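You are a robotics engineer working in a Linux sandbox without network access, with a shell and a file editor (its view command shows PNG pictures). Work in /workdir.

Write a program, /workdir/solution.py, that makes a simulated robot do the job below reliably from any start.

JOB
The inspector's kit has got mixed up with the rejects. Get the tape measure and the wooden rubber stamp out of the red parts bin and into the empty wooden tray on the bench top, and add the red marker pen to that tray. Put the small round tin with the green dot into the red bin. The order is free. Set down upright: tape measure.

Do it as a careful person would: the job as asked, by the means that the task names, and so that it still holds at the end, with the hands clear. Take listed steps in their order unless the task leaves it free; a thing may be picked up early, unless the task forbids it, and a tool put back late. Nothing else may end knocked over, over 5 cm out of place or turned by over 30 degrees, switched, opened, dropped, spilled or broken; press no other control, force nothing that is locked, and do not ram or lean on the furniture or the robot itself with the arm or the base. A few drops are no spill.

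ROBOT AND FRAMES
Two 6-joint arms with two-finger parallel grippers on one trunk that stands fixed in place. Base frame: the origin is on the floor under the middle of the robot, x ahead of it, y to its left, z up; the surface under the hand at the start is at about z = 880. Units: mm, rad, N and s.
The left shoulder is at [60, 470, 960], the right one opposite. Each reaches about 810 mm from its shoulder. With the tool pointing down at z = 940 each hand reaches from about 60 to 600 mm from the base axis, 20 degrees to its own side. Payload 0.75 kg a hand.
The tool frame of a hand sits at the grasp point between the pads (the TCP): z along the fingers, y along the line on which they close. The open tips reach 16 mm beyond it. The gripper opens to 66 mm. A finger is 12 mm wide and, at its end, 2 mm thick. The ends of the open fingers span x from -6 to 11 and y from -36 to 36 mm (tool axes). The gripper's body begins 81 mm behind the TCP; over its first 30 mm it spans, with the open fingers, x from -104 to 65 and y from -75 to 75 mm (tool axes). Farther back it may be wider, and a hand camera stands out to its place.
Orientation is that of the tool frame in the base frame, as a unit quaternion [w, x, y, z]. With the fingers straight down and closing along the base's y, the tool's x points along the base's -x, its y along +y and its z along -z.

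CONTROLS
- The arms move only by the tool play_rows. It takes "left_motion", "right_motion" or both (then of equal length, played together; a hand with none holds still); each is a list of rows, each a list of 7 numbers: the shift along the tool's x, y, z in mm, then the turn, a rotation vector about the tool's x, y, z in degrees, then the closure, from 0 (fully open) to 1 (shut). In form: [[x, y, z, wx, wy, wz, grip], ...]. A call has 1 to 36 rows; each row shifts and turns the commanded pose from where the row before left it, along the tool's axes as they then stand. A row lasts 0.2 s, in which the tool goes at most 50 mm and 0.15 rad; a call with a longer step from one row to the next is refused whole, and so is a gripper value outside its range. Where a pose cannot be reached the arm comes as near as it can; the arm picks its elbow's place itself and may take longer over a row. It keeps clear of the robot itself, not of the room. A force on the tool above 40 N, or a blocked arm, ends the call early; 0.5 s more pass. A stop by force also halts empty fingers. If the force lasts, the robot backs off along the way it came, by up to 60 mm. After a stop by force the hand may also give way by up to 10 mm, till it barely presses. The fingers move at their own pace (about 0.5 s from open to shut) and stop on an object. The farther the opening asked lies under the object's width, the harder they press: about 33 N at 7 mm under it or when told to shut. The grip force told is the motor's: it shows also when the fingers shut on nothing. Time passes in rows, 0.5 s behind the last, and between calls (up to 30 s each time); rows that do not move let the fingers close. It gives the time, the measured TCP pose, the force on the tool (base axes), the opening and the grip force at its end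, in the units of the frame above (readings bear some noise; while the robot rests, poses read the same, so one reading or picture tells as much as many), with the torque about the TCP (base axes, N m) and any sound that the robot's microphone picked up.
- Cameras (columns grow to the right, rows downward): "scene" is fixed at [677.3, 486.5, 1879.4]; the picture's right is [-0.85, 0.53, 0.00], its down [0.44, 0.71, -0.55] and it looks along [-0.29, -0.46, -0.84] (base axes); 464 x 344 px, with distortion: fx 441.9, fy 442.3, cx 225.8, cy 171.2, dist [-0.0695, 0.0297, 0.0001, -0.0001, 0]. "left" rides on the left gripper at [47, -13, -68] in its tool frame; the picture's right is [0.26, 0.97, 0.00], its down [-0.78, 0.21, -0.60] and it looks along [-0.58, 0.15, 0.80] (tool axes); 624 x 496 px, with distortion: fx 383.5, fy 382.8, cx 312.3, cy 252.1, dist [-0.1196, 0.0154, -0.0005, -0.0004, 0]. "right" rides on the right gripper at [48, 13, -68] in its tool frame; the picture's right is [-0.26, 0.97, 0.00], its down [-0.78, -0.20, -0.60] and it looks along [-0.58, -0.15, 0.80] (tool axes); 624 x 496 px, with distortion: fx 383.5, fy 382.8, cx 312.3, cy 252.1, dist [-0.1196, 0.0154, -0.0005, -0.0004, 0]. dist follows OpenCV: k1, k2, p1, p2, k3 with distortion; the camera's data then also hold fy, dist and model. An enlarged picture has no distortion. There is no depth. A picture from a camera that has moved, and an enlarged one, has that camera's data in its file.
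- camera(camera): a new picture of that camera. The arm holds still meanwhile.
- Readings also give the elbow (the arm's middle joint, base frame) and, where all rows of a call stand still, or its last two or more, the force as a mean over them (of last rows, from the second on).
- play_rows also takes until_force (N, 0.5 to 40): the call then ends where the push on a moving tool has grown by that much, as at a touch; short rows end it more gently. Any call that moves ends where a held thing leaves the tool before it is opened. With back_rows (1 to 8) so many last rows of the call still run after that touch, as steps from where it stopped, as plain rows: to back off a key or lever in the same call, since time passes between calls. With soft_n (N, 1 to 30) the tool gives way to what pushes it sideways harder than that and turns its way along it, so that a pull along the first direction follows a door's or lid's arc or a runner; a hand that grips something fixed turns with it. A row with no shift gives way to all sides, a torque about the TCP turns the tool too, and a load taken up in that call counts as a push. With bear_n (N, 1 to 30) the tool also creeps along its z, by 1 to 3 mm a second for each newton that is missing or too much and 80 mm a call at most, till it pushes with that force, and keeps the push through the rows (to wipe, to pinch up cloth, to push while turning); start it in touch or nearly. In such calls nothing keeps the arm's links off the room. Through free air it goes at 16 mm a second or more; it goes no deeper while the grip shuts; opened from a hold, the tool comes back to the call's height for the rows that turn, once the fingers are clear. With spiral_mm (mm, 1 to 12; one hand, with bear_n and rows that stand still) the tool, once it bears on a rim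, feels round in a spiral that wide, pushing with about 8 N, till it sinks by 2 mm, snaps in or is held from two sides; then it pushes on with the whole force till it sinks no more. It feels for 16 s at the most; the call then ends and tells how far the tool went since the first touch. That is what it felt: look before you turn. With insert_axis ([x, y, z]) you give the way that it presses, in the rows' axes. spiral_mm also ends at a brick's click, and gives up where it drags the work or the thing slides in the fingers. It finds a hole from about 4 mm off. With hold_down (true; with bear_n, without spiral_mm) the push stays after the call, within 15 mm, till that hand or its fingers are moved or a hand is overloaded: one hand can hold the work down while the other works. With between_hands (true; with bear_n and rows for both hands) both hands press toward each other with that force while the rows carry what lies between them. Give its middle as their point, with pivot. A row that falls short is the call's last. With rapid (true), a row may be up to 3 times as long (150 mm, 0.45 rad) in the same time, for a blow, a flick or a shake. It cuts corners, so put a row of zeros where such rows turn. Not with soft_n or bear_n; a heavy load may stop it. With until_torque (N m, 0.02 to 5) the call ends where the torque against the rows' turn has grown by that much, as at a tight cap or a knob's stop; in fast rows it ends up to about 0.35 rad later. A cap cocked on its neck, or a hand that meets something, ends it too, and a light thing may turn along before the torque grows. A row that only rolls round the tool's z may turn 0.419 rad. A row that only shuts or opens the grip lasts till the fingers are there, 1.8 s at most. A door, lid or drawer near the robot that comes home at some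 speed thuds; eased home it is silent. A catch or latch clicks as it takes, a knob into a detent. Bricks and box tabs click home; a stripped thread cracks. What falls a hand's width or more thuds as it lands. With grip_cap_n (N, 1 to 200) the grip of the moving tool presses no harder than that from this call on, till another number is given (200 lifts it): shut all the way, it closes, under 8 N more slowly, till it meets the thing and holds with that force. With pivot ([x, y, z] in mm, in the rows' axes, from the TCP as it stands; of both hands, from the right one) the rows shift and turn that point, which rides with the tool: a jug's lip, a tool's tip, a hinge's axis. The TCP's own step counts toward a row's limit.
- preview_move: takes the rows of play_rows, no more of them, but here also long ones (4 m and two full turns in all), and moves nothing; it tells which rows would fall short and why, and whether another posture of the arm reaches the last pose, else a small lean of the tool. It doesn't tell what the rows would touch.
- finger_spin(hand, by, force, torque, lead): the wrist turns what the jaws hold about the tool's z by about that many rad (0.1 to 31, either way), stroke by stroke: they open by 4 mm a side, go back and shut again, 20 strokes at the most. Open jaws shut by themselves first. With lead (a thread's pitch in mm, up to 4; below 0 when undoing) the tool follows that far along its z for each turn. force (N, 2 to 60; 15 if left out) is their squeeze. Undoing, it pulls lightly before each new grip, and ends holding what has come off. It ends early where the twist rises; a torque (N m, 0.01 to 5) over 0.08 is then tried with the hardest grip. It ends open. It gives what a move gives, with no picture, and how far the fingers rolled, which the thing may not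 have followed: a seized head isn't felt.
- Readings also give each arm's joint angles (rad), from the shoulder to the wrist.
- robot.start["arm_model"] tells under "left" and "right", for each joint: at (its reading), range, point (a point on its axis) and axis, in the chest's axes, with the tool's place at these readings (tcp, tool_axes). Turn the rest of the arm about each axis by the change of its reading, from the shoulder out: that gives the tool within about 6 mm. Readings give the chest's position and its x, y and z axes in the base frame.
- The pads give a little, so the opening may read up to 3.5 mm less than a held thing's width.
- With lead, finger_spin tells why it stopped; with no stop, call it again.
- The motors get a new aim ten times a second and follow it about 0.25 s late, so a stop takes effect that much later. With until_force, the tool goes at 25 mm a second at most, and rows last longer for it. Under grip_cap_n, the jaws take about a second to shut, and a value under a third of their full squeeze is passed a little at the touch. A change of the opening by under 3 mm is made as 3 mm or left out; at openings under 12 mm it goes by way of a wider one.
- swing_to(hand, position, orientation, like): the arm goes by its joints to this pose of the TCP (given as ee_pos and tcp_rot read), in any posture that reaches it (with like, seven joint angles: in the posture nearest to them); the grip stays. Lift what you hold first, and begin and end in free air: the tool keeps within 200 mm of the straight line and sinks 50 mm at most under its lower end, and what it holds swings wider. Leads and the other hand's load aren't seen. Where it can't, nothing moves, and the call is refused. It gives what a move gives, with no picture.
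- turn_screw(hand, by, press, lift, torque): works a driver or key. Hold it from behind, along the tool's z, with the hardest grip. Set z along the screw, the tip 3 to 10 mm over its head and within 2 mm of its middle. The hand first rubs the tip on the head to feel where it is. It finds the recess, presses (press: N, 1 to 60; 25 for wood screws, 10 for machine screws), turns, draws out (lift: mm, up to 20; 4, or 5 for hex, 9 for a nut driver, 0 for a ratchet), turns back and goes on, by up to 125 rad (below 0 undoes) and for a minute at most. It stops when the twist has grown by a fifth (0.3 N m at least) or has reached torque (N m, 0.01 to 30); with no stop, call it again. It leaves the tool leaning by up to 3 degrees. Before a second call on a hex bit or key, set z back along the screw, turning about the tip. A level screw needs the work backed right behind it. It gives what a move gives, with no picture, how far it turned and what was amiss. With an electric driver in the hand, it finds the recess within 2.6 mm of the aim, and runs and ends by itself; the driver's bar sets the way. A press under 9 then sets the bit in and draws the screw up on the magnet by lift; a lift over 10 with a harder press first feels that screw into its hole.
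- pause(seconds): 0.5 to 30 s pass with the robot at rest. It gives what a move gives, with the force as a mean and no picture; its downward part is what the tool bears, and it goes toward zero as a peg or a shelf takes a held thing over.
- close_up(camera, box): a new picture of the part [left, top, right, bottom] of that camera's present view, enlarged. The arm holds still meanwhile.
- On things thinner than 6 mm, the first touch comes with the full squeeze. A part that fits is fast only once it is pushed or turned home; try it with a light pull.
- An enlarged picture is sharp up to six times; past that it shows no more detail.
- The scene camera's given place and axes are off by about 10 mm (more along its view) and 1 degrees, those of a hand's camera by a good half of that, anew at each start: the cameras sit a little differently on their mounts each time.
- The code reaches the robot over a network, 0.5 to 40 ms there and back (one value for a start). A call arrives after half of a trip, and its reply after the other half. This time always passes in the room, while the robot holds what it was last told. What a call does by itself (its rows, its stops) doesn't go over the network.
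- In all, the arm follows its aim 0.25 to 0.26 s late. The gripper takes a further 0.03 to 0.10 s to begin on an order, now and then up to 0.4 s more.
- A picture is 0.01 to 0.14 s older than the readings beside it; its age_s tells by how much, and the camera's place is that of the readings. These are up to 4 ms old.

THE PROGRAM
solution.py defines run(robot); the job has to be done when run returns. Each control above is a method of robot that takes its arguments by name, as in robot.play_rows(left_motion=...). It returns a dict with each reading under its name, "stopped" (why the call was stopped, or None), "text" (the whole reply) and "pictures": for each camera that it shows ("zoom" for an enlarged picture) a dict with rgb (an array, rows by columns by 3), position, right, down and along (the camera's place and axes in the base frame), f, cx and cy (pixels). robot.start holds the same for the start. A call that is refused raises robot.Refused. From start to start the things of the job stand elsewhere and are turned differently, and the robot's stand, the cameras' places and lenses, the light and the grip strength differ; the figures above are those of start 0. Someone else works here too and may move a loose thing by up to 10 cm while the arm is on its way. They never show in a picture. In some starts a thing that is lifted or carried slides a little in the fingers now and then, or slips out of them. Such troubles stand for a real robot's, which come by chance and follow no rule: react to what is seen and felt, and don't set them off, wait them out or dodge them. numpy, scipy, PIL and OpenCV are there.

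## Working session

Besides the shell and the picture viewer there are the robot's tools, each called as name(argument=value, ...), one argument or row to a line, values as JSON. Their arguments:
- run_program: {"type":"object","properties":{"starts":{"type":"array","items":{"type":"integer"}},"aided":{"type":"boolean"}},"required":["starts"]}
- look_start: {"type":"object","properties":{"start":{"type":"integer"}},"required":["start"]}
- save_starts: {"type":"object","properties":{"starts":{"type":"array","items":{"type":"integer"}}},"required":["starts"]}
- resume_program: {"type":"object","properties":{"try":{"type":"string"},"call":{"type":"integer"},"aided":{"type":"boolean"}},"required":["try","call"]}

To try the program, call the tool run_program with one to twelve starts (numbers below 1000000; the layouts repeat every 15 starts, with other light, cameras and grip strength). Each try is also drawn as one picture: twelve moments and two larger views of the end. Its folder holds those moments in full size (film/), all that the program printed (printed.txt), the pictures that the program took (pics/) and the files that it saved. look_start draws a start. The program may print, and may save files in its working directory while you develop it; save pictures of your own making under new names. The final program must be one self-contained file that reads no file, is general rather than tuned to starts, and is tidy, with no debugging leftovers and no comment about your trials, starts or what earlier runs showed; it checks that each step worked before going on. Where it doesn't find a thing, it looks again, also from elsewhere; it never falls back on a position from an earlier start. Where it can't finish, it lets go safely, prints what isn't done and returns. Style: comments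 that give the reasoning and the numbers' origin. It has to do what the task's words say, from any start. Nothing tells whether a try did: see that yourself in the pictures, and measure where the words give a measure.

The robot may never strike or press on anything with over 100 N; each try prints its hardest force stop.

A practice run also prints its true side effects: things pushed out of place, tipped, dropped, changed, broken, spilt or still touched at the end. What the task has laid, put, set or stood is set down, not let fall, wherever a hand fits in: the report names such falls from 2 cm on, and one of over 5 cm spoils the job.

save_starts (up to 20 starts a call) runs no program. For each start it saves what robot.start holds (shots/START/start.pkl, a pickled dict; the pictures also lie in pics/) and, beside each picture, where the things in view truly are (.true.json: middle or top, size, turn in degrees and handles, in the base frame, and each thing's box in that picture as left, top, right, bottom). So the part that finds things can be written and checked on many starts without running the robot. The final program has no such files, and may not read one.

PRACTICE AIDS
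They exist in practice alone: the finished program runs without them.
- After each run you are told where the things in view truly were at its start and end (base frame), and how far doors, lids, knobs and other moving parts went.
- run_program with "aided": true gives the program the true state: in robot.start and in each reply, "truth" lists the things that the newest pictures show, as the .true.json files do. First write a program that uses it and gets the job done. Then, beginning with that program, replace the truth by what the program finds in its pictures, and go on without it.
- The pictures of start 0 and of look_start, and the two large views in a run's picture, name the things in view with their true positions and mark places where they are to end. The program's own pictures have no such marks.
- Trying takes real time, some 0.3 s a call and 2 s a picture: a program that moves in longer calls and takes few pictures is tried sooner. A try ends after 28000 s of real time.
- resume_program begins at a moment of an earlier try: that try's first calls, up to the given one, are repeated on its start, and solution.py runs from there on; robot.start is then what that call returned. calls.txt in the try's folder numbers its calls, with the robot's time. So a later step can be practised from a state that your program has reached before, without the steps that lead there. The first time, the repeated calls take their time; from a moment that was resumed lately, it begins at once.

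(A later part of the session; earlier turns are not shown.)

View /workdir/viz/a.png

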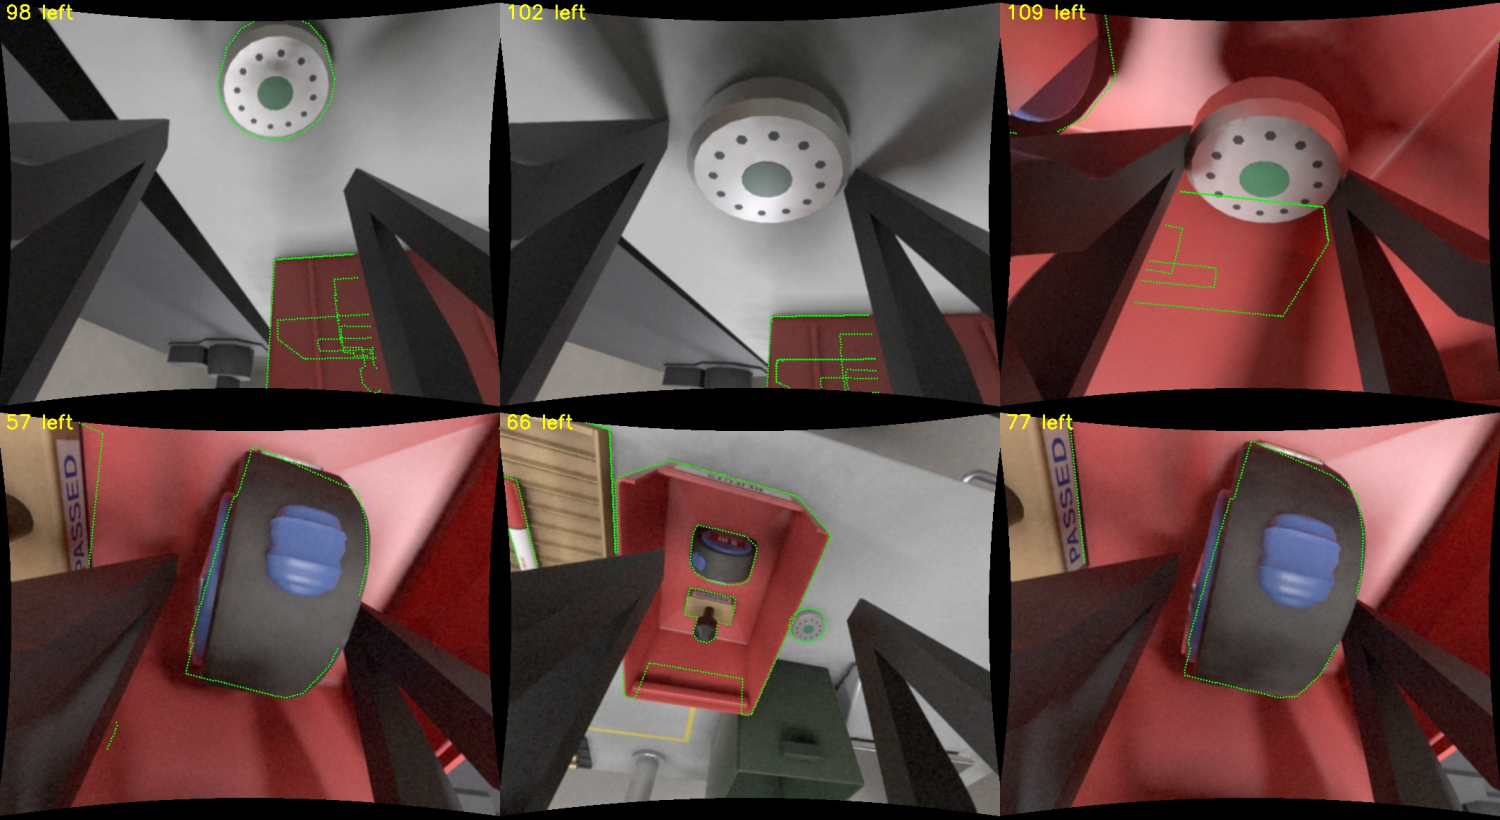

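run_program(
  starts=[100,102,104,108,115,43,45,46,47,49],
  aided=true,
)

```text
start 100: the program ran to its end; ended at 418 s after 232 calls; force stops 0; side effects: none; picture: runs/018_start100/film.png
truly, at the start (base frame, mm): tape measure middle [380.0, 70.0, 917.0], turned -90.0 degrees; wooden tray top [420.0, -130.0, 884.0], turned -90.0 degrees; rubber stamp middle [465.0, 70.0, 923.0], turned -90.0 degrees; marker pen middle [363.0, -269.0, 889.0], turned -179.0 degrees; green-dot desiccant tin middle [369.0, 200.0, 887.0], turned -163.0 degrees; empty wooden tray middle [420.0, -130.0, 893.0], turned -90.0 degrees; bench scale tare button middle [561.0, 370.0, 944.0], slid to -0.0 (shut 0.0, open 2.0); reject bin middle [420.0, 70.0, 942.0], turned -90.0 degrees; left bench drawer middle [399.0, 450.0, 752.0], slid to 0.0 (shut 0.0, open 360.0)
truly, at the end (base frame, mm): tape measure middle [354.0, -107.0, 922.0], turned -15.0 degrees; wooden tray top [420.0, -130.0, 884.0], turned -90.0 degrees; rubber stamp middle [448.0, -99.0, 928.0], turned -6.0 degrees; marker pen middle [416.0, -153.0, 897.0], turned 180.0 degrees; green-dot desiccant tin middle [426.0, 44.0, 891.0], turned -164.0 degrees; reject bin top [419.0, 70.0, 884.0], turned -90.0 degrees; bench scale tare button middle [561.0, 370.0, 944.0], slid to -0.0 (shut 0.0, open 2.0); brass cartridge middle [592.0, -560.0, 893.0], turned 3.0 degrees; brass cartridge middle [592.0, -300.0, 897.0], turned 3.0 degrees; brass cartridge middle [614.0, -560.0, 893.0], turned 3.0 degrees; right bench drawer middle [399.0, -450.0, 752.0], slid to 0.0 (shut 0.0, open 360.0); metal frame middle [700.0, -300.0, 1045.0], turned -90.0 degrees; brass cartridge middle [635.0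, -560.0, 893.0], turned 3.0 degrees; brass cartridge middle [614.0, -300.0, 897.0], turned 3.0 degrees; brass cartridge middle [635.0, -300.0, 897.0], turned 3.0 degrees; empty wooden tray middle [420.0, -130.0, 893.0], turned -90.0 degrees
truly, parts that move: bench scale tare button slides from 0 (shut) to 2 (open) mm: -0 at the start, -0 to -0 on the way, -0 at the end; left bench drawer slides from 0 (shut) to 360 (open) mm: 0 at the start, 0 to 0 on the way, 0 at the end; right bench drawer slides from 0 (shut) to 360 (open) mm: 0 at the start, 0 to 0 on the way, 0 at the end
the marker pen lies otherwise than planned for

start 102: the program ran to its end; ended at 300 s after 163 calls; force stops 0; side effects: none; picture: runs/018_start102/film.png
truly, at the start (base frame, mm): tape measure middle [380.0, 70.0, 917.0], turned -90.0 degrees; wooden tray top [405.0, -110.0, 884.0], turned 92.0 degrees; rubber stamp middle [465.0, 70.0, 923.0], turned -90.0 degrees; marker pen middle [299.0, -297.0, 889.0], turned -109.0 degrees; green-dot desiccant tin middle [438.0, 367.0, 887.0], turned 128.0 degrees; empty wooden tray middle [405.0, -110.0, 893.0], turned 92.0 degrees; reject bin middle [420.0, 70.0, 942.0], turned -90.0 degrees; bench scale tare button middle [562.0, 370.0, 944.0], slid to -0.0 (shut 0.0, open 2.0); left bench drawer middle [399.0, 450.0, 752.0], slid to 0.0 (shut 0.0, open 360.0)
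truly, at the end (base frame, mm): tape measure middle [323.0, -89.0, 922.0], turned -58.0 degrees; wooden tray top [405.0, -109.0, 884.0], turned 92.0 degrees; rubber stamp middle [412.0, -88.0, 928.0], turned -163.0 degrees; marker pen middle [426.0, -130.0, 898.0], turned -178.0 degrees; green-dot desiccant tin middle [413.0, 53.0, 891.0], turned 47.0 degrees; reject bin top [420.0, 70.0, 884.0], turned -90.0 degrees; bench scale tare button middle [562.0, 370.0, 944.0], slid to -0.0 (shut 0.0, open 2.0); brass cartridge middle [592.0, -300.0, 897.0], turned 3.0 degrees; brass cartridge middle [592.0, -560.0, 893.0], turned 3.0 degrees; brass cartridge middle [613.0, -560.0, 893.0], turned 3.0 degrees; right bench drawer middle [399.0, -450.0, 752.0], slid to 0.0 (shut 0.0, open 360.0); left bench drawer middle [399.0, 450.0, 752.0], slid to 0.0 (shut 0.0, open 360.0); metal frame middle [700.0, -300.0, 1045.0], turned -90.0 degrees; brass cartridge middle [614.0, -300.0, 897.0], turned 3.0 degrees; brass cartridge middle [635.0, -300.0, 897.0], turned 3.0 degrees; brass cartridge middle [635.0, -560.0, 893.0], turned 3.0 degrees
truly, parts that move: bench scale tare button slides from 0 (shut) to 2 (open) mm: -0 at the start, -0 to -0 on the way, -0 at the end; left bench drawer slides from 0 (shut) to 360 (open) mm: 0 at the start, 0 to 0 on the way, 0 at the end; right bench drawer slides from 0 (shut) to 360 (open) mm: 0 at the start, 0 to 0 on the way, 0 at the end

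start 104: the program ran to its end; ended at 447 s after 237 calls; force stops 0; side effects: none; picture: runs/018_start104/film.png
truly, at the start (base frame, mm): tape measure middle [380.0, 70.0, 917.0], turned -90.0 degrees; wooden tray top [377.0, -188.0, 884.0], turned -68.0 degrees; rubber stamp middle [465.0, 70.0, 923.0], turned -90.0 degrees; marker pen middle [314.0, -380.0, 889.0], turned 32.0 degrees; green-dot desiccant tin middle [343.0, 364.0, 887.0], turned -27.0 degrees; empty wooden tray middle [377.0, -188.0, 893.0], turned -68.0 degrees; bench scale tare button middle [561.0, 370.0, 944.0], slid to -0.0 (shut 0.0, open 2.0); reject bin middle [420.0, 70.0, 942.0], turned -90.0 degrees; left bench drawer middle [399.0, 450.0, 752.0], slid to 0.0 (shut 0.0, open 360.0)
truly, at the end (base frame, mm): tape measure middle [396.0, -155.0, 922.0], turned -158.0 degrees; wooden tray top [377.0, -188.0, 884.0], turned -68.0 degrees; rubber stamp middle [311.0, -194.0, 928.0], turned -127.0 degrees; marker pen middle [384.0, -211.0, 898.0], turned 22.0 degrees; green-dot desiccant tin middle [426.0, 44.0, 891.0], turned -11.0 degrees; reject bin top [420.0, 70.0, 884.0], turned -90.0 degrees; bench scale tare button middle [561.0, 370.0, 944.0], slid to -0.0 (shut 0.0, open 2.0); empty wooden tray middle [377.0, -188.0, 893.0], turned -68.0 degrees; brass cartridge middle [592.0, -560.0, 893.0], turned 3.0 degrees; brass cartridge middle [592.0, -300.0, 897.0], turned 3.0 degrees; brass cartridge middle [614.0, -560.0, 893.0], turned 3.0 degrees; right bench drawer middle [399.0, -450.0, 752.0], slid to 0.0 (shut 0.0, open 360.0); left bench drawer middle [399.0, 450.0, 752.0], slid to 0.0 (shut 0.0, open 360.0); metal frame middle [700.0,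 -300.0, 1045.0], turned -90.0 degrees; brass cartridge middle [614.0, -300.0, 897.0], turned 3.0 degrees; brass cartridge middle [635.0, -560.0, 893.0], turned 3.0 degrees
truly, parts that move: bench scale tare button slides from 0 (shut) to 2 (open) mm: -0 at the start, -0 to -0 on the way, -0 at the end; left bench drawer slides from 0 (shut) to 360 (open) mm: 0 at the start, 0 to 0 on the way, 0 at the end; right bench drawer slides from 0 (shut) to 360 (open) mm: 0 at the start, 0 to 0 on the way, 0 at the end
the tape measure slipped out of the fingers
the tape measure slipped out of the fingers

start 108: the program ran to its end; ended at 380 s after 207 calls; force stops 2, the hardest at 40 N; side effects: none; picture: runs/018_start108/film.png
truly, at the start (base frame, mm): tape measure middle [380.0, 70.0, 917.0], turned -90.0 degrees; rubber stamp middle [465.0, 70.0, 923.0], turned -90.0 degrees; marker pen middle [496.0, -314.0, 889.0], turned -75.0 degrees; green-dot desiccant tin middle [304.0, 302.0, 887.0], turned -57.0 degrees; bench scale tare button middle [561.0, 370.0, 944.0], slid to -0.0 (shut 0.0, open 2.0); brass cartridge middle [592.0, -560.0, 893.0], turned 3.0 degrees; left bench drawer middle [399.0, 450.0, 752.0], slid to 0.0 (shut 0.0, open 360.0); brass cartridge middle [614.0, -560.0, 893.0], turned 3.0 degrees; right bench drawer middle [399.0, -450.0, 752.0], slid to 0.0 (shut 0.0, open 360.0); brass cartridge middle [592.0, -300.0, 897.0], turned 3.0 degrees; metal frame middle [700.0, -300.0, 1045.0], turned -90.0 degrees; brass cartridge middle [635.0, -560.0, 893.0], turned 3.0 degrees; lot card middle [600.0, 640.0, 881.0], turned -90.0 degrees; brass cartridge middle [614.0, -300.0, 897.0], turned 3.0 degrees
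truly, at the end (base frame, mm): tape measure middle [405.0, -116.0, 922.0], turned 164.0 degrees; wooden tray top [420.0, -133.0, 884.0], turned -90.0 degrees; rubber stamp middle [331.0, -116.0, 928.0], turned -97.0 degrees; marker pen middle [424.0, -153.0, 898.0], turned -1.0 degrees; green-dot desiccant tin middle [416.0, 53.0, 891.0], turned -42.0 degrees; reject bin top [420.0, 70.0, 884.0], turned -90.0 degrees; bench scale tare button middle [561.0, 370.0, 944.0], slid to -0.0 (shut 0.0, open 2.0); brass cartridge middle [592.0, -300.0, 897.0], turned 3.0 degrees; brass cartridge middle [592.0, -560.0, 893.0], turned 3.0 degrees; brass cartridge middle [614.0, -560.0, 893.0], turned 3.0 degrees; right bench drawer middle [399.0, -450.0, 752.0], slid to 0.0 (shut 0.0, open 360.0); metal frame middle [700.0, -300.0, 1045.0], turned -90.0 degrees; left bench drawer middle [399.0, 450.0, 752.0], slid to 0.0 (shut 0.0, open 360.0); brass cartridge middle [614.0, -300.0, 897.0], turned 3.0 degrees; brass cartridge middle [635.0, -300.0, 897.0], turned 3.0 degrees; brass cartridge middle [635.0, -560.0, 893.0], turned 3.0 degrees
truly, parts that move: bench scale tare button slides from 0 (shut) to 2 (open) mm: -0 at the start, -0 to -0 on the way, -0 at the end; left bench drawer slides from 0 (shut) to 360 (open) mm: 0 at the start, 0 to 0 on the way, 0 at the end; right bench drawer slides from 0 (shut) to 360 (open) mm: 0 at the start, 0 to 0 on the way, 0 at the end
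the marker pen is not where it was

start 115: the program ran to its end; ended at 393 s after 211 calls; force stops 0; side effects: none; picture: runs/018_start115/film.png
truly, at the start (base frame, mm): tape measure middle [380.0, 70.0, 917.0], turned -90.0 degrees; wooden tray top [420.0, -130.0, 884.0], turned -90.0 degrees; rubber stamp middle [465.0, 70.0, 923.0], turned -90.0 degrees; marker pen middle [363.0, -269.0, 889.0], turned -179.0 degrees; green-dot desiccant tin middle [369.0, 200.0, 887.0], turned -163.0 degrees; reject bin top [420.0, 70.0, 884.0], turned -90.0 degrees; empty wooden tray middle [420.0, -130.0, 893.0], turned -90.0 degrees; bench scale tare button middle [561.0, 370.0, 944.0], slid to -0.0 (shut 0.0, open 2.0); reject bin middle [420.0, 70.0, 942.0], turned -90.0 degrees; metal frame middle [700.0, -300.0, 1045.0], turned -90.0 degrees; brass cartridge middle [592.0, -300.0, 897.0], turned 3.0 degrees; brass cartridge middle [614.0, -300.0, 897.0], turned 3.0 degrees; left bench drawer middle [399.0, 450.0, 752.0], slid to 0.0 (shut 0.0, open 360.0)
truly, at the end (base frame, mm): tape measure middle [355.0, -106.0, 922.0], turned -15.0 degrees; wooden tray top [422.0, -129.0, 884.0], turned -90.0 degrees; rubber stamp middle [450.0, -96.0, 928.0], turned -7.0 degrees; marker pen middle [417.0, -150.0, 898.0], turned -179.0 degrees; green-dot desiccant tin middle [439.0, 43.0, 891.0], turned -178.0 degrees; reject bin top [420.0, 70.0, 884.0], turned -90.0 degrees; bench scale tare button middle [561.0, 370.0, 944.0], slid to -0.0 (shut 0.0, open 2.0); brass cartridge middle [592.0, -560.0, 893.0], turned 3.0 degrees; brass cartridge middle [592.0, -300.0, 897.0], turned 3.0 degrees; brass cartridge middle [614.0, -560.0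, 893.0], turned 3.0 degrees; left bench drawer middle [399.0, 450.0, 752.0], slid to 0.0 (shut 0.0, open 360.0); right bench drawer middle [399.0, -450.0, 752.0], slid to 0.0 (shut 0.0, open 360.0); metal frame middle [700.0, -300.0, 1045.0], turned -90.0 degrees; brass cartridge middle [614.0, -300.0, 897.0], turned 3.0 degrees; brass cartridge middle [635.0, -560.0, 893.0], turned 3.0 degrees; brass cartridge middle [635.0, -300.0, 897.0], turned 3.0 degrees
truly, parts that move: bench scale tare button slides from 0 (shut) to 2 (open) mm: -0 at the start, -0 to -0 on the way, -0 at the end; left bench drawer slides from 0 (shut) to 360 (open) mm: 0 at the start, 0 to 0 on the way, 0 at the end; right bench drawer slides from 0 (shut) to 360 (open) mm: 0 at the start, 0 to 0 on the way, 0 at the end

start 43: the program ran to its end; ended at 289 s after 160 calls; force stops 1, the hardest at 40 N; side effects: none; picture: runs/018_start43/film.png
truly, at the start (base frame, mm): tape measure middle [380.0, 120.0, 917.0], turned -90.0 degrees; wooden tray top [389.0, -76.0, 884.0], turned 84.0 degrees; rubber stamp middle [465.0, 120.0, 923.0], turned -90.0 degrees; marker pen middle [416.0, -222.0, 889.0], turned -26.0 degrees; green-dot desiccant tin middle [471.0, 260.0, 887.0], turned -11.0 degrees; reject bin top [420.0, 120.0, 884.0], turned -90.0 degrees; bench scale tare button middle [561.0, 420.0, 944.0], slid to -0.0 (shut 0.0, open 2.0); brass cartridge middle [592.0, -510.0, 893.0], turned 3.0 degrees; brass cartridge middle [614.0, -510.0, 893.0], turned 3.0 degrees; left bench drawer middle [399.0, 500.0, 752.0], slid to 0.0 (shut 0.0, open 360.0); brass cartridge middle [635.0, -510.0, 893.0], turned 3.0 degrees; brass cartridge middle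 [592.0, -250.0, 897.0], turned 3.0 degrees; reject bin middle [420.0, 120.0, 942.0], turned -90.0 degrees; brass cartridge middle [657.0, -510.0, 893.0], turned 3.0 degrees
truly, at the end (base frame, mm): tape measure middle [325.0, -45.0, 922.0], turned -11.0 degrees; wooden tray top [389.0, -77.0, 884.0], turned 84.0 degrees; rubber stamp middle [413.0, -39.0, 928.0], turned -170.0 degrees; marker pen middle [399.0, -95.0, 898.0], turned -5.0 degrees; green-dot desiccant tin middle [413.0, 86.0, 891.0], turned -81.0 degrees; reject bin top [420.0, 120.0, 884.0], turned -90.0 degrees; brass cartridge middle [592.0, -510.0, 893.0], turned 3.0 degrees; reject bin middle [420.0, 120.0, 942.0], turned -90.0 degrees; brass cartridge middle [614.0, -510.0, 893.0], turned 3.0 degrees; left bench drawer middle [399.0, 500.0, 752.0], slid to 0.0 (shut 0.0, open 360.0); right bench drawer middle [399.0, -400.0, 752.0], slid to 0.0 (shut 0.0, open 360.0); brass cartridge middle [592.0, -250.0, 897.0], turned 3.0 degrees; brass cartridge middle [635.0, -510.0, 893.0], turned 3.0 degrees; brass cartridge middle [657.0, -510.0, 893.0], turned 3.0 degrees; metal frame middle [700.0, -250.0, 1045.0], turned -90.0 degrees; brass cartridge middle [635.0, -250.0, 897.0], turned 3.0 degrees
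truly, parts that move: bench scale tare button slides from 0 (shut) to 2 (open) mm: -0 at the start, -0 to -0 on the way, -0 at the end; left bench drawer slides from 0 (shut) to 360 (open) mm: 0 at the start, 0 to 0 on the way, 0 at the end; right bench drawer slides from 0 (shut) to 360 (open) mm: 0 at the start, 0 to 0 on the way, 0 at the end
the marker pen is not between the fingers

start 45: the program ran to its end; ended at 335 s after 188 calls; force stops 2, the hardest at 40 N; side effects: none; picture: runs/018_start45/film.png
truly, at the start (base frame, mm): tape measure middle [380.0, 70.0, 917.0], turned -90.0 degrees; wooden tray top [449.0, -99.0, 884.0], turned 91.0 degrees; rubber stamp middle [465.0, 70.0, 923.0], turned -90.0 degrees; marker pen middle [453.0, -427.0, 889.0], turned 83.0 degrees; green-dot desiccant tin middle [296.0, 277.0, 887.0], turned -125.0 degrees; reject bin top [420.0, 70.0, 884.0], turned -90.0 degrees; empty wooden tray middle [449.0, -99.0, 893.0], turned 91.0 degrees; bench scale tare button middle [561.0, 370.0, 944.0], slid to -0.0 (shut 0.0, open 2.0); reject bin middle [420.0, 70.0, 942.0], turned -90.0 degrees; left bench drawer middle [399.0, 450.0, 752.0], slid to 0.0 (shut 0.0, open 360.0)
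truly, at the end (base frame, mm): tape measure middle [466.0, -81.0, 922.0], turned 1.0 degrees; wooden tray top [448.0, -105.0, 884.0], turned 91.0 degrees; rubber stamp middle [383.0, -83.0, 928.0], turned -178.0 degrees; marker pen middle [443.0, -124.0, 898.0], turned -179.0 degrees; green-dot desiccant tin middle [429.0, 45.0, 891.0], turned -95.0 degrees; reject bin top [423.0, 69.0, 884.0], turned -90.0 degrees; bench scale tare button middle [561.0, 370.0, 944.0], slid to -0.0 (shut 0.0, open 2.0); brass cartridge middle [592.0, -300.0, 897.0], turned 3.0 degrees; brass cartridge middle [592.0, -560.0, 893.0], turned 3.0 degrees; left bench drawer middle [399.0, 450.0, 752.0], slid to 0.0 (shut 0.0, open 360.0); right bench drawer middle [399.0, -450.0, 752.0], slid to 0.0 (shut 0.0, open 360.0); brass cartridge middle [614.0, -560.0, 893.0], turned 3.0 degrees; metal frame middle [700.0, -300.0, 1045.0], turned -90.0 degrees; brass cartridge middle [614.0, -300.0, 897.0], turned 3.0 degrees; brass cartridge middle [635.0, -300.0, 897.0], turned 3.0 degrees; brass cartridge middle [635.0, -560.0, 893.0], turned 3.0 degrees
truly, parts that move: bench scale tare button slides from 0 (shut) to 2 (open) mm: -0 at the start, -0 to -0 on the way, -0 at the end; left bench drawer slides from 0 (shut) to 360 (open) mm: 0 at the start, 0 to 0 on the way, 0 at the end; right bench drawer slides from 0 (shut) to 360 (open) mm: 0 at the start, 0 to 0 on the way, 0 at the end

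start 46: the program ran to its end; ended at 329 s after 189 calls; force stops 0; side effects: none; picture: runs/018_start46/film.png
truly, at the start (base frame, mm): tape measure middle [430.0, 120.0, 917.0], turned -90.0 degrees; wooden tray top [399.0, -90.0, 884.0], turned 89.0 degrees; rubber stamp middle [515.0, 120.0, 923.0], turned -90.0 degrees; marker pen middle [409.0, -300.0, 889.0], turned 69.0 degrees; green-dot desiccant tin middle [434.0, 305.0, 887.0], turned -132.0 degrees; reject bin top [470.0, 120.0, 884.0], turned -90.0 degrees; empty wooden tray middle [399.0, -90.0, 893.0], turned 89.0 degrees; bench scale tare button middle [611.0, 420.0, 944.0], slid to -0.0 (shut 0.0, open 2.0); reject bin middle [470.0, 120.0, 942.0], turned -90.0 degrees
truly, at the end (base frame, mm): tape measure middle [410.0, -67.0, 922.0], turned -17.0 degrees; wooden tray top [399.0, -90.0, 884.0], turned 89.0 degrees; rubber stamp middle [332.0, -44.0, 928.0], turned -175.0 degrees; marker pen middle [408.0, -114.0, 898.0], turned -1.0 degrees; green-dot desiccant tin middle [476.0, 106.0, 891.0], turned 137.0 degrees; reject bin top [466.0, 122.0, 884.0], turned -90.0 degrees; bench scale tare button middle [611.0, 420.0, 944.0], slid to -0.0 (shut 0.0, open 2.0); reject bin middle [466.0, 122.0, 942.0], turned -90.0 degrees; brass cartridge middle [642.0, -510.0, 893.0], turned 3.0 degrees; right bench drawer middle [449.0, -400.0, 752.0], slid to 0.0 (shut 0.0, open 360.0); left bench drawer middle [449.0, 500.0, 752.0], slid to 0.0 (shut 0.0, open 360.0); brass cartridge middle [664.0, -510.0, 893.0], turned 3.0 degrees; brass cartridge middle [642.0, -250.0, 897.0], turned 3.0 degrees
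truly, parts that move: bench scale tare button slides from 0 (shut) to 2 (open) mm: -0 at the start, -0 to -0 on the way, -0 at the end; right bench drawer slides from 0 (shut) to 360 (open) mm: 0 at the start, 0 to 0 on the way, 0 at the end; left bench drawer slides from 0 (shut) to 360 (open) mm: 0 at the start, 0 to 0 on the way, 0 at the end

start 47: the program ran to its end; ended at 315 s after 173 calls; force stops 4, the hardest at 40 N; side effects: none; picture: runs/018_start47/film.png
truly, at the start (base frame, mm): tape measure middle [380.0, 120.0, 917.0], turned -90.0 degrees; wooden tray top [395.0, -69.0, 884.0], turned 76.0 degrees; rubber stamp middle [465.0, 120.0, 923.0], turned -90.0 degrees; marker pen middle [305.0, -327.0, 889.0], turned -4.0 degrees; green-dot desiccant tin middle [329.0, 369.0, 887.0], turned -78.0 degrees; reject bin top [420.0, 120.0, 884.0], turned -90.0 degrees; bench scale tare button middle [561.0, 420.0, 944.0], slid to -0.0 (shut 0.0, open 2.0); brass cartridge middle [592.0, -510.0, 893.0], turned 3.0 degrees; brass cartridge middle [614.0, -510.0, 893.0], turned 3.0 degrees; left bench drawer middle [399.0, 500.0, 752.0], slid to 0.0 (shut 0.0, open 360.0); right bench drawer middle [399.0, -400.0, 752.0], slid to 0.0 (shut 0.0, open 360.0); brass cartridge middle [635.0, -510.0, 893.0], turned 3.0 degrees; brass cartridge middle [592.0, -250.0, 897.0], turned 3.0 degrees; reject bin middle [420.0, 120.0, 942.0], turned -90.0 degrees; brass cartridge middle [657.0, -510.0, 893.0], turned 3.0 degrees
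truly, at the end (base frame, mm): tape measure middle [322.0, -35.0, 922.0], turned 46.0 degrees; wooden tray top [395.0, -69.0, 884.0], turned 76.0 degrees; rubber stamp middle [408.0, -39.0, 928.0], turned -179.0 degrees; marker pen middle [395.0, -95.0, 898.0], turned -14.0 degrees; green-dot desiccant tin middle [429.0, 104.0, 891.0], turned 135.0 degrees; reject bin top [420.0, 120.0, 884.0], turned -90.0 degrees; bench scale tare button middle [561.0, 420.0, 944.0], slid to -0.0 (shut 0.0, open 2.0); brass cartridge middle [592.0, -510.0, 893.0], turned 3.0 degrees; brass cartridge middle [614.0, -510.0, 893.0], turned 3.0 degrees; reject bin middle [420.0, 120.0, 942.0], turned -90.0 degrees; left bench drawer middle [399.0, 500.0, 752.0], slid to 0.0 (shut 0.0, open 360.0); right bench drawer middle [399.0, -400.0, 752.0], slid to 0.0 (shut 0.0, open 360.0); brass cartridge middle [592.0, -250.0, 897.0], turned 3.0 degrees; brass cartridge middle [635.0, -510.0, 893.0], turned 3.0 degrees; brass cartridge middle [657.0, -510.0, 893.0], turned 3.0 degrees; metal frame middle [700.0, -250.0, 1045.0], turned -90.0 degrees
truly, parts that move: bench scale tare button slides from 0 (shut) to 2 (open) mm: -0 at the start, -0 to -0 on the way, -0 at the end; left bench drawer slides from 0 (shut) to 360 (open) mm: 0 at the start, 0 to 0 on the way, 0 at the end; right bench drawer slides from 0 (shut) to 360 (open) mm: 0 at the start, 0 to 0 on the way, 0 at the end
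the tin is not where it was
the tin slipped out of the fingers

start 49: the program ran to its end; ended at 349 s after 190 calls; force stops 0; side effects: none; picture: runs/018_start49/film.png
truly, at the start (base frame, mm): tape measure middle [380.0, 70.0, 917.0], turned -90.0 degrees; wooden tray top [409.0, -111.0, 884.0], turned 99.0 degrees; rubber stamp middle [465.0, 70.0, 923.0], turned -90.0 degrees; marker pen middle [432.0, -421.0, 889.0], turned 138.0 degrees; green-dot desiccant tin middle [342.0, 317.0, 887.0], turned 131.0 degrees; reject bin top [420.0, 70.0, 884.0], turned -90.0 degrees; empty wooden tray middle [409.0, -111.0, 893.0], turned 99.0 degrees; bench scale tare button middle [561.0, 370.0, 944.0], slid to -0.0 (shut 0.0, open 2.0); reject bin middle [420.0, 70.0, 942.0], turned -90.0 degrees
truly, at the end (base frame, mm): tape measure middle [334.0, -92.0, 922.0], turned -4.0 degrees; wooden tray top [409.0, -111.0, 884.0], turned 99.0 degrees; rubber stamp middle [412.0, -87.0, 928.0], turned 174.0 degrees; marker pen middle [421.0, -130.0, 898.0], turned -170.0 degrees; green-dot desiccant tin middle [409.0, 90.0, 891.0], turned -135.0 degrees; reject bin top [415.0, 74.0, 884.0], turned -90.0 degrees; bench scale tare button middle [561.0, 370.0, 944.0], slid to -0.0 (shut 0.0, open 2.0); brass cartridge middle [592.0, -300.0, 897.0], turned 3.0 degrees; brass cartridge middle [592.0, -560.0, 893.0], turned 3.0 degrees; brass cartridge middle [614.0, -560.0, 893.0], turned 3.0 degrees; left bench drawer middle [399.0, 450.0, 752.0], slid to 0.0 (shut 0.0, open 360.0); right bench drawer middle [399.0, -450.0, 752.0], slid to 0.0 (shut 0.0, open 360.0); metal frame middle [700.0, -300.0, 1045.0], turned -90.0 degrees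; brass cartridge middle [614.0, -300.0, 897.0], turned 3.0 degrees; brass cartridge middle [635.0, -300.0, 897.0], turned 3.0 degrees; brass cartridge middle [635.0, -560.0, 893.0], turned 3.0 degrees
truly, parts that move: bench scale tare button slides from 0 (shut) to 2 (open) mm: -0 at the start, -0 to -0 on the way, -0 at the end; right bench drawer slides from 0 (shut) to 360 (open) mm: 0 at the start, 0 to 0 on the way, 0 at the end; left bench drawer slides from 0 (shut) to 360 (open) mm: 0 at the start, 0 to 0 on the way, 0 at the end
the tin slipped out of the fingers
```

```bash
cd /workdir && ls && wc -l src/* && python3 dev/rel.py 018 2>&1 | tail -60
```

```text
__pycache__
dev
ds
mk.sh
pics
runs
shots
solution.py
src
src_v1
src_v2
start0
viz
  137 src/10_head.py
  202 src/20_models.py
  199 src/30_view.py
  154 src/35_find.py
  295 src/40_world.py
  249 src/50_plan.py
  168 src/60_arm.py
  236 src/70_job.py
 1640 total
018_start100 
018_start102 stamp@66 err9 fall0 shift0 tilt1>0  | tape@122 err18 fall2 shift1 tilt2>1 
018_start104 stamp@95 err21 fall0 shift1 tilt1>0 
018_start108 pen@41 err-2 fall-1 shift1 tilt140>162 tray+3 | stamp@161 err4 fall4 shift0 tilt1>0 
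018_start115 stamp@134 err4 fall4 shift0 tilt2>0 
018_start43 tape@78 err23 fall1 shift3 tilt8>0 
018_start45 pen@39 err-4 fall3 shift3 tilt0>18 tray+7 | tin@173 err-1 fall0 shift2 tilt1>0 bin+3
018_start46 tin@174 err-1 fall0 shift4 tilt1>0 bin+4
018_start47 
018_start49 tape@99 err26 fall0 shift0 tilt1>1  | tin@176 err-1 fall0 shift6 tilt0>0 bin+6
```

```bash
cd /workdir && cat src/10_head.py src/20_models.py
```

```text
"""Sort the inspector's kit: tape measure, stamp and marker into the tray, tin into the bin.

The arms read their own pose some degrees off and the cameras sit loosely, so the program
first calibrates itself: each hand camera against its own fingers, and each arm against the
outlines of the bin and the tray. Things are found by fitting their shapes to colour maps.
Every pick and set-down is planned with a model of the hand, checked by a picture and by the
finger gap, and planned anew from fresh pictures whenever the scene is not as expected.

Units are mm, rad and N; poses are 4 x 4 matrices in the base frame.
"""
from collections import Counter, namedtuple
from copy import copy
from functools import cached_property, reduce
from itertools import permutations

import cv2
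import numpy as np
from scipy.spatial import ConvexHull
from scipy.spatial.transform import Rotation

BENCH_Z = 880.0  # given with the job; what is left of it goes into each arm's calibration
HANDS = ("left", "right")


# ---------------------------------------------------------------------------------- geometry

def rot(vector):
    return Rotation.from_rotvec(vector).as_matrix()


def rotvec(matrix):
    return Rotation.from_matrix(matrix).as_rotvec()


def about(axis, angle):
    """Turn(s) about the x (0), y (1) or z (2) axis."""
    i, j = (axis + 1) % 3, (axis + 2) % 3
    turn = np.zeros(np.shape(angle) + (3, 3))
    turn[..., axis, axis] = 1
    turn[..., i, i] = turn[..., j, j] = np.cos(angle)
    turn[..., j, i] = np.sin(angle)
    turn[..., i, j] = -np.sin(angle)
    return turn


def pose(turn=np.eye(3), place=(0, 0, 0)):
    """Pose(s) from turn(s) and place(s), which are broadcast against each other."""
    result = np.zeros(np.broadcast_shapes(np.shape(turn)[:-2], np.shape(place)[:-1]) + (4, 4))
    result[..., :3, :3], result[..., :3, 3], result[..., 3, 3] = turn, place, 1
    return result


def flat_pose(x, y, z, yaw):
    return pose(about(2, yaw), np.stack(np.broadcast_arrays(x, y, z), -1))


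def raised(poses, height):
    return flat_pose(0, 0, height, 0) @ poses


def apply(poses, points):
    return points @ np.swapaxes(poses[..., :3, :3], -1, -2) + poses[..., None, :3, 3]


def inv(poses):
    return np.linalg.inv(poses)


def yaw_of(poses):
    return np.arctan2(poses[..., 1, 0], poses[..., 0, 0])


def distance(a, b):
    return np.linalg.norm(a[..., :3, 3] - b[..., :3, 3], axis=-1)


def angle_between(a, b):
    return np.linalg.norm(rotvec(a[:3, :3].T @ b[:3, :3]))


def combinations(*axes):
    """Every combination of the axes' values, as one flat array for each axis."""
    return [a.ravel() for a in np.meshgrid(*axes, indexing="ij")]


def ramp(value, low, high):
    return np.clip((value - low) / (high - low), 0, 1)


class Solid:
    """A convex body, with the colour that it shows in pictures."""

    def __init__(self, corners, colour=None):
        self.hull = ConvexHull(np.asarray(corners, float))
        self.corners = self.hull.points[self.hull.vertices]
        self.planes = np.unique(self.hull.equations.round(4), axis=0)
        self.colour = colour

    def gap(self, points):
        """Distance of points from the body: below 0 inside, on the safe side near edges."""
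        return (points @ self.planes[:, :3].T + self.planes[:, 3]).max(-1)

    def skin(self, count):
        """Points spread evenly over the surface (steps of the plastic number's powers)."""
        faces = self.hull.points[self.hull.simplices]
        a, b = faces[:, 1] - faces[:, 0], faces[:, 2] - faces[:, 0]
        area = np.cumsum(np.linalg.norm(np.cross(a, b), axis=1))
        k = np.arange(count) + 0.5
        i = np.searchsorted(area, k / count * area[-1])
        uv = k[:, None] * [0.7548777, 0.5698403] % 1
        uv = np.where(uv.sum(1, keepdims=True) > 1, 1 - uv, uv)
        return faces[i, 0] + uv[:, :1] * a[i] + uv[:, 1:] * b[i]

    def shell(self, spacing):
        """Corners and surface points, about that far apart."""
        return np.vstack([self.corners, self.skin(int(self.hull.area / spacing ** 2))])


def box(xs, ys, zs):
    return np.stack(combinations(xs, ys, zs), 1)


def circle(radius, count=16):
    angle = np.arange(count) * 2 * np.pi / count
    return radius * np.c_[np.cos(angle), np.sin(angle)]


def lathe(*profile):
    """Corners of a body turned about z, from (radius, z) pairs."""
    return np.array([[x, y, z] for radius, z in profile for x, y in circle(radius)])


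def slab(outline, ys):
    """Corners of an outline in the x-z plane, drawn out along y."""
    return np.array([[x, y, z] for x, z in outline for y in ys])


# ------------------------------------------------------------------------------------ shapes
# All sizes were measured in calibrated pictures. A thing's frame lies in the middle of its
# foot, with x along its length.

def bin_shape():
    """235 x 150 x 125, 3 mm walls that taper downward, the front (-x) cut down to 71."""
    def corner(sx, sy, z, degrees, inset=0.0):
        half_x, half_y = 112.7 + 5.0 * z / 125, 72.2 + 3.1 * z / 125
        a = np.radians(degrees)
        return [sx * (half_x - 5 + (5 - inset) * np.cos(a)),
                sy * (half_y - 5 + (5 - inset) * np.sin(a)), z]

    both, arc = (-1, 1), (0, 45, 90)
    walls = [[corner(sx, sy, z, a) for sx in both for sy in both for z in (3, 4) for a in arc],
             [corner(1, sy, z, a) for sy in both for z in (3, 125) for a in arc],
             [corner(-1, sy, z, a) for sy in both for z in (3, 71) for a in arc],
             box((104, 114), (-68, 68), (107, 119))]  # the lip inside the back wall
    for sy in both:
        walls.append([corner(sx, sy, z, 90, inset)
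                      for sx in both for z in (3, 125) for inset in (0, 3)])
        walls.append([corner(-1, sy, z, a) for z in (3, 125) for a in arc]
                     + [[corner(-1, sy, z, 0)[0], sy * 63, z] for z in (3, 125)])
    label = Solid(box((-117.5, -114), (-54, 54), (35, 63)), "label")
    return [Solid(wall, "red") for wall in walls] + [label]


def tray_shape():
    """249 x 145 x 27; the floor reaches up to the tops of the thin ribs that cross it."""
    x, y = 124.6, 72.7
    walls = [box((-x, x), (-y, y), (0, FLOORS["tray"]))]
    for s in (-1, 1):
        walls += [box((s * 118, s * x), (-y, y), (0, 27.3)),
                  box((-x, x), (s * 68, s * y), (0, 27.3))]
    return [Solid(wall, "wood") for wall in walls]


def rod(radius, start, end):
    return lathe((radius, start), (radius, end))[:, [2, 0, 1]] + [0, 0, 9]


FLOORS = {"bin": 4.0, "tray": 9.0}  # what things stand on, above the bench
INSIDE = {"bin": (110.0, 69.0), "tray": (118.0, 68.0)}  # half length and width at the floor
TAPE_SIDE = np.vstack([circle(33.5) + [-2, 33.5], [[-22, 0], [35, 0], [35, 30]]])
SHAPES = {
    "bin": bin_shape(),
    "tray": tray_shape(),
    "tape": [Solid(slab(TAPE_SIDE, (-16, 16)), "case"),
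             Solid(slab(circle(24) + [-2, 33.5], (-17.5, -16)), "face"),
             Solid(slab(circle(24) + [-2, 33.5], (16, 17.5)), "face"),
             Solid(slab([(15, 64), (17, 66), (28, 56), (26, 54)], (-6, 6)), "face")],
    "stamp": [Solid(lathe((13.3, 52), (13.3, 69), (5, 78)), "knob"),
              Solid(lathe((6, 22), (6, 52)), "knob"),
              Solid(box((-31, 31), (-15, 15), (0, 22)), "block")],
    "pen": [Solid(rod(9, 20.5, 67.5), "cap"), Solid(rod(8.5, -61, 20.5), "barrel"),
            Solid(rod(8, -67.5, -61), "cap")],
    "tin": [Solid(lathe((7.7, 13.8), (7.7, 14)), "dot"),
            Solid(lathe((26, 0), (26, 14)), "metal")],
}
CORNERS = {name: np.vstack([solid.corners for solid in shape]) for name, shape in SHAPES.items()}
MIDDLES = {name: (corners.min(0) + corners.max(0)) / 2 for name, corners in CORNERS.items()}
SHELLS = {name: np.vstack([solid.shell(9) for solid in shape]) for name, shape in SHAPES.items()}
# The ways in which a thing can come to rest after a fall, besides standing on its foot.
FALLEN = {"tape": [about(0, np.pi / 2), about(0, -np.pi / 2)],
          "stamp": [about(0, np.pi / 2), about(1, 1.88)]}  # on the block's side; on its end
# The equipment along the back of the bench, as keep-out boxes in the frame of the bin.
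EQUIPMENT = [Solid(box((111, 450), (50, 600), (0, 190))),  # green can, scale
             Solid(box((205, 450), (-470, -270), (0, 340))),  # metal frame
             Solid(box((150, 450), (-900, 50), (0, 45)))]  # filled trays
BENCH_FRONT = -170.0  # in that frame too
LANDMARKS = ("bin", "tray")
LABELS = {"tape": "tape measure", "stamp": "rubber stamp", "pen": "marker pen", "tin": "tin"}

# The hand in the tool frame. The fingers were fitted to their outlines in the hand cameras,
# the rest was measured in close-ups of the scene camera.
FULL_GAP = 66.0
PAD = np.array([4.0, 0.0, 11.0])  # the middle between the pads, 5 mm behind the tips
HAND_BODY = np.vstack([Solid(corners).shell(9) for corners in (
    box((-20, 20), (-75, 75), (-105, -81)),  # rail
    box((-35, 35), (-45, 45), (-106, -102)),  # plate behind the rail
    box((41, 65), (-22, 22), (-91, -69)),  # hand camera, on either side of the middle
    slab([(-22, -87), (-34, -87), (-110, -122), (-68, -142), (-22, -135)], (-21, 21)),  # bracket
    slab([(-101, -98), (-110, -122), (-72, -140), (-63, -116)], (-21, 21)),  # the block on it
    box((-35, 35), (-35, 35), (-230, -106)),  # motor and wrist
)])


def finger_corners(gap, root):
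    """Both fingers, as wedges from the tips back to z = root: x from, x to, y from, y to."""
    tip = np.array([-0.8, 8.95, 0.15, 1.63])
    back = tip + (np.array([-17.2, 18.3, 4.6, 22.0]) - tip) * (16 - root) / 46
    return [np.vstack([box(e[:2], side * (gap / 2 + e[2:]), [z])
                       for e, z in ((tip, 16), (back, root))]) for side in (-1, 1)]


def root_corners(gap):
    """Both fingers from z = -30 back to the rail."""
    root = np.vstack([box((-17, 18), (4, 22), [-30]), box((-28, 28), (4, 24), [-58]),
                      box((-22, 22), (4, 24), [-81])]) + [0, gap / 2, 0]
    return [root * [1, side, 1] for side in (-1, 1)]


FINGER = np.vstack([Solid(both[1]).shell(7) for both in (finger_corners(0, -30), root_corners(0))])


def finger_points(gap):
    finger = FINGER + [0, gap / 2, 0]
    return np.vstack([finger, finger * [1, -1, 1]])


def hand_points(gap):
    return np.vstack([HAND_BODY, finger_points(gap)])


# -------------------------------------------------------------------------------- kinematics
# Link lengths and ranges are those of robot.start["arm_model"]. The joints are: waist,
# shoulder, elbow, forearm roll, wrist pitch, wrist roll. The left arm's turns are mirrored.

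MIRROR = {"left": -1.0, "right": 1.0}
SHOULDER = {"left": np.array([60.0, 470.0, 960.0]), "right": np.array([60.0, -470.0, 960.0])}
UPPER_ARM, FOREARM, HAND_LENGTH = np.array([60.0, 0.0, 300.0]), 300.0, 199.7
# Stretched, the wrist is 606 from the shoulder; the rest is left for making up the arm's sag.
WRIST_REACH = 594.0
MAX_PITCH, MAX_ROLL = 2.12, 2.93  # the ranges, less room for joint offsets and friction
MIN_PITCH = 0.4  # nearer to a straight wrist, its two roll joints swing about


def forward(hand, q):
    s = MIRROR[hand]
    waist = about(2, s * q[0])
    forearm = waist @ about(1, q[1] + q[2])
    tool = forearm @ about(2, s * q[3]) @ about(1, q[4]) @ about(2, s * q[5])
    return pose(tool, SHOULDER[hand] + waist @ about(1, q[1]) @ UPPER_ARM
                + FOREARM * forearm[:, 2] + HAND_LENGTH * tool[:, 2])


def inverse(hand, tools):
    """Elbow-up joint angles for tool pose(s), and the wrist's distance from the shoulder."""
    s, upper = MIRROR[hand], np.linalg.norm(UPPER_ARM)
    bend = np.arctan2(UPPER_ARM[0], UPPER_ARM[2])
    wrist = tools[..., :3, 3] - HAND_LENGTH * tools[..., :3, 2] - SHOULDER[hand]
    reach = np.linalg.norm(wrist, axis=-1)
    d = np.clip(reach, 50, upper + FOREARM - 0.01)
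    waist = np.arctan2(wrist[..., 1], wrist[..., 0])
    shoulder = (np.arccos(wrist[..., 2] / reach) - bend
                - np.arccos((upper ** 2 + d ** 2 - FOREARM ** 2) / (2 * upper * d)))
    elbow = bend + np.arccos((d ** 2 - upper ** 2 - FOREARM ** 2) / (2 * upper * FOREARM))
    m = np.swapaxes(about(2, waist) @ about(1, shoulder + elbow), -1, -2) @ tools[..., :3, :3]
    return np.stack([s * waist, shoulder, elbow, s * np.arctan2(m[..., 1, 2], m[..., 0, 2]),
                     np.arccos(np.clip(m[..., 2, 2], -1, 1)),
                     s * np.arctan2(m[..., 2, 1], -m[..., 2, 0])], -1), reach


def reachable(hand, tools):
    q, reach = inverse(hand, tools)
    return ((reach < WRIST_REACH) & (q[..., 4] > MIN_PITCH) & (q[..., 4] < MAX_PITCH)
            & (np.abs(q[..., 5]) < MAX_ROLL))


def pointing_down(place, yaw, lean=0.0):
    """Tool pose(s) with the hand camera looking toward yaw and the fingers leaning that way."""
    return pose(about(2, yaw) @ about(1, np.pi - np.asarray(lean)), place)


def within_reach(hand, tool):
    """The pose, with the fingers leaned away from the shoulder as far as reaching it takes."""
    out = tool[:2, 3] - SHOULDER[hand][:2]
    step = rot(np.array([out[1], -out[0], 0]) / np.linalg.norm(out) * 0.01)
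    tool = tool.copy()
    for _ in range(80):
        q, reach = inverse(hand, tool)
        if reach < WRIST_REACH + 1 and q[4] < MAX_PITCH + 0.02:
            break
        tool[:3, :3] = step @ tool[:3, :3]
    return tool


def with_roll(hand, tool, roll):
    """The pose, turned about its own z so that the wrist's roll joint stands at roll."""
    return tool @ pose(about(2, MIRROR[hand] * (roll - inverse(hand, tool)[0][5])))


def shaft(hand, tool, height, step=15.0):
    """Poses from tool straight up, which keep its turn for as long as the arm can."""
    return [within_reach(hand, raised(tool, h))
            for h in np.linspace(0, height, int(height / step) + 2)]


def path_between(hand, start, end, step=25.0):
    """Poses after start on a straight line to end. The roll goes by its joint, which cannot
    pass half a turn, and 0.12 rad a pose leaves room under a row's limit of 0.15."""
    rolls = inverse(hand, np.array([start, end]))[0][:, 5]
    axis = np.cross(start[:3, 2], end[:3, 2])
    swing = axis / (np.linalg.norm(axis) + 1e-9) * np.arccos(min(start[:3, 2] @ end[:3, 2], 1))
    count = int(max(distance(start, end) / step,
                    (abs(rolls[1] - rolls[0]) + np.linalg.norm(swing)) / 0.12)) + 1
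    path = []
    for t in np.linspace(0, 1, count + 1)[1:]:
        tool = pose(rot(t * swing) @ start[:3, :3], (1 - t) * start[:3, 3] + t * end[:3, 3])
        path.append(with_roll(hand, within_reach(hand, tool), (1 - t) * rolls[0] + t * rolls[1]))
    return path
```

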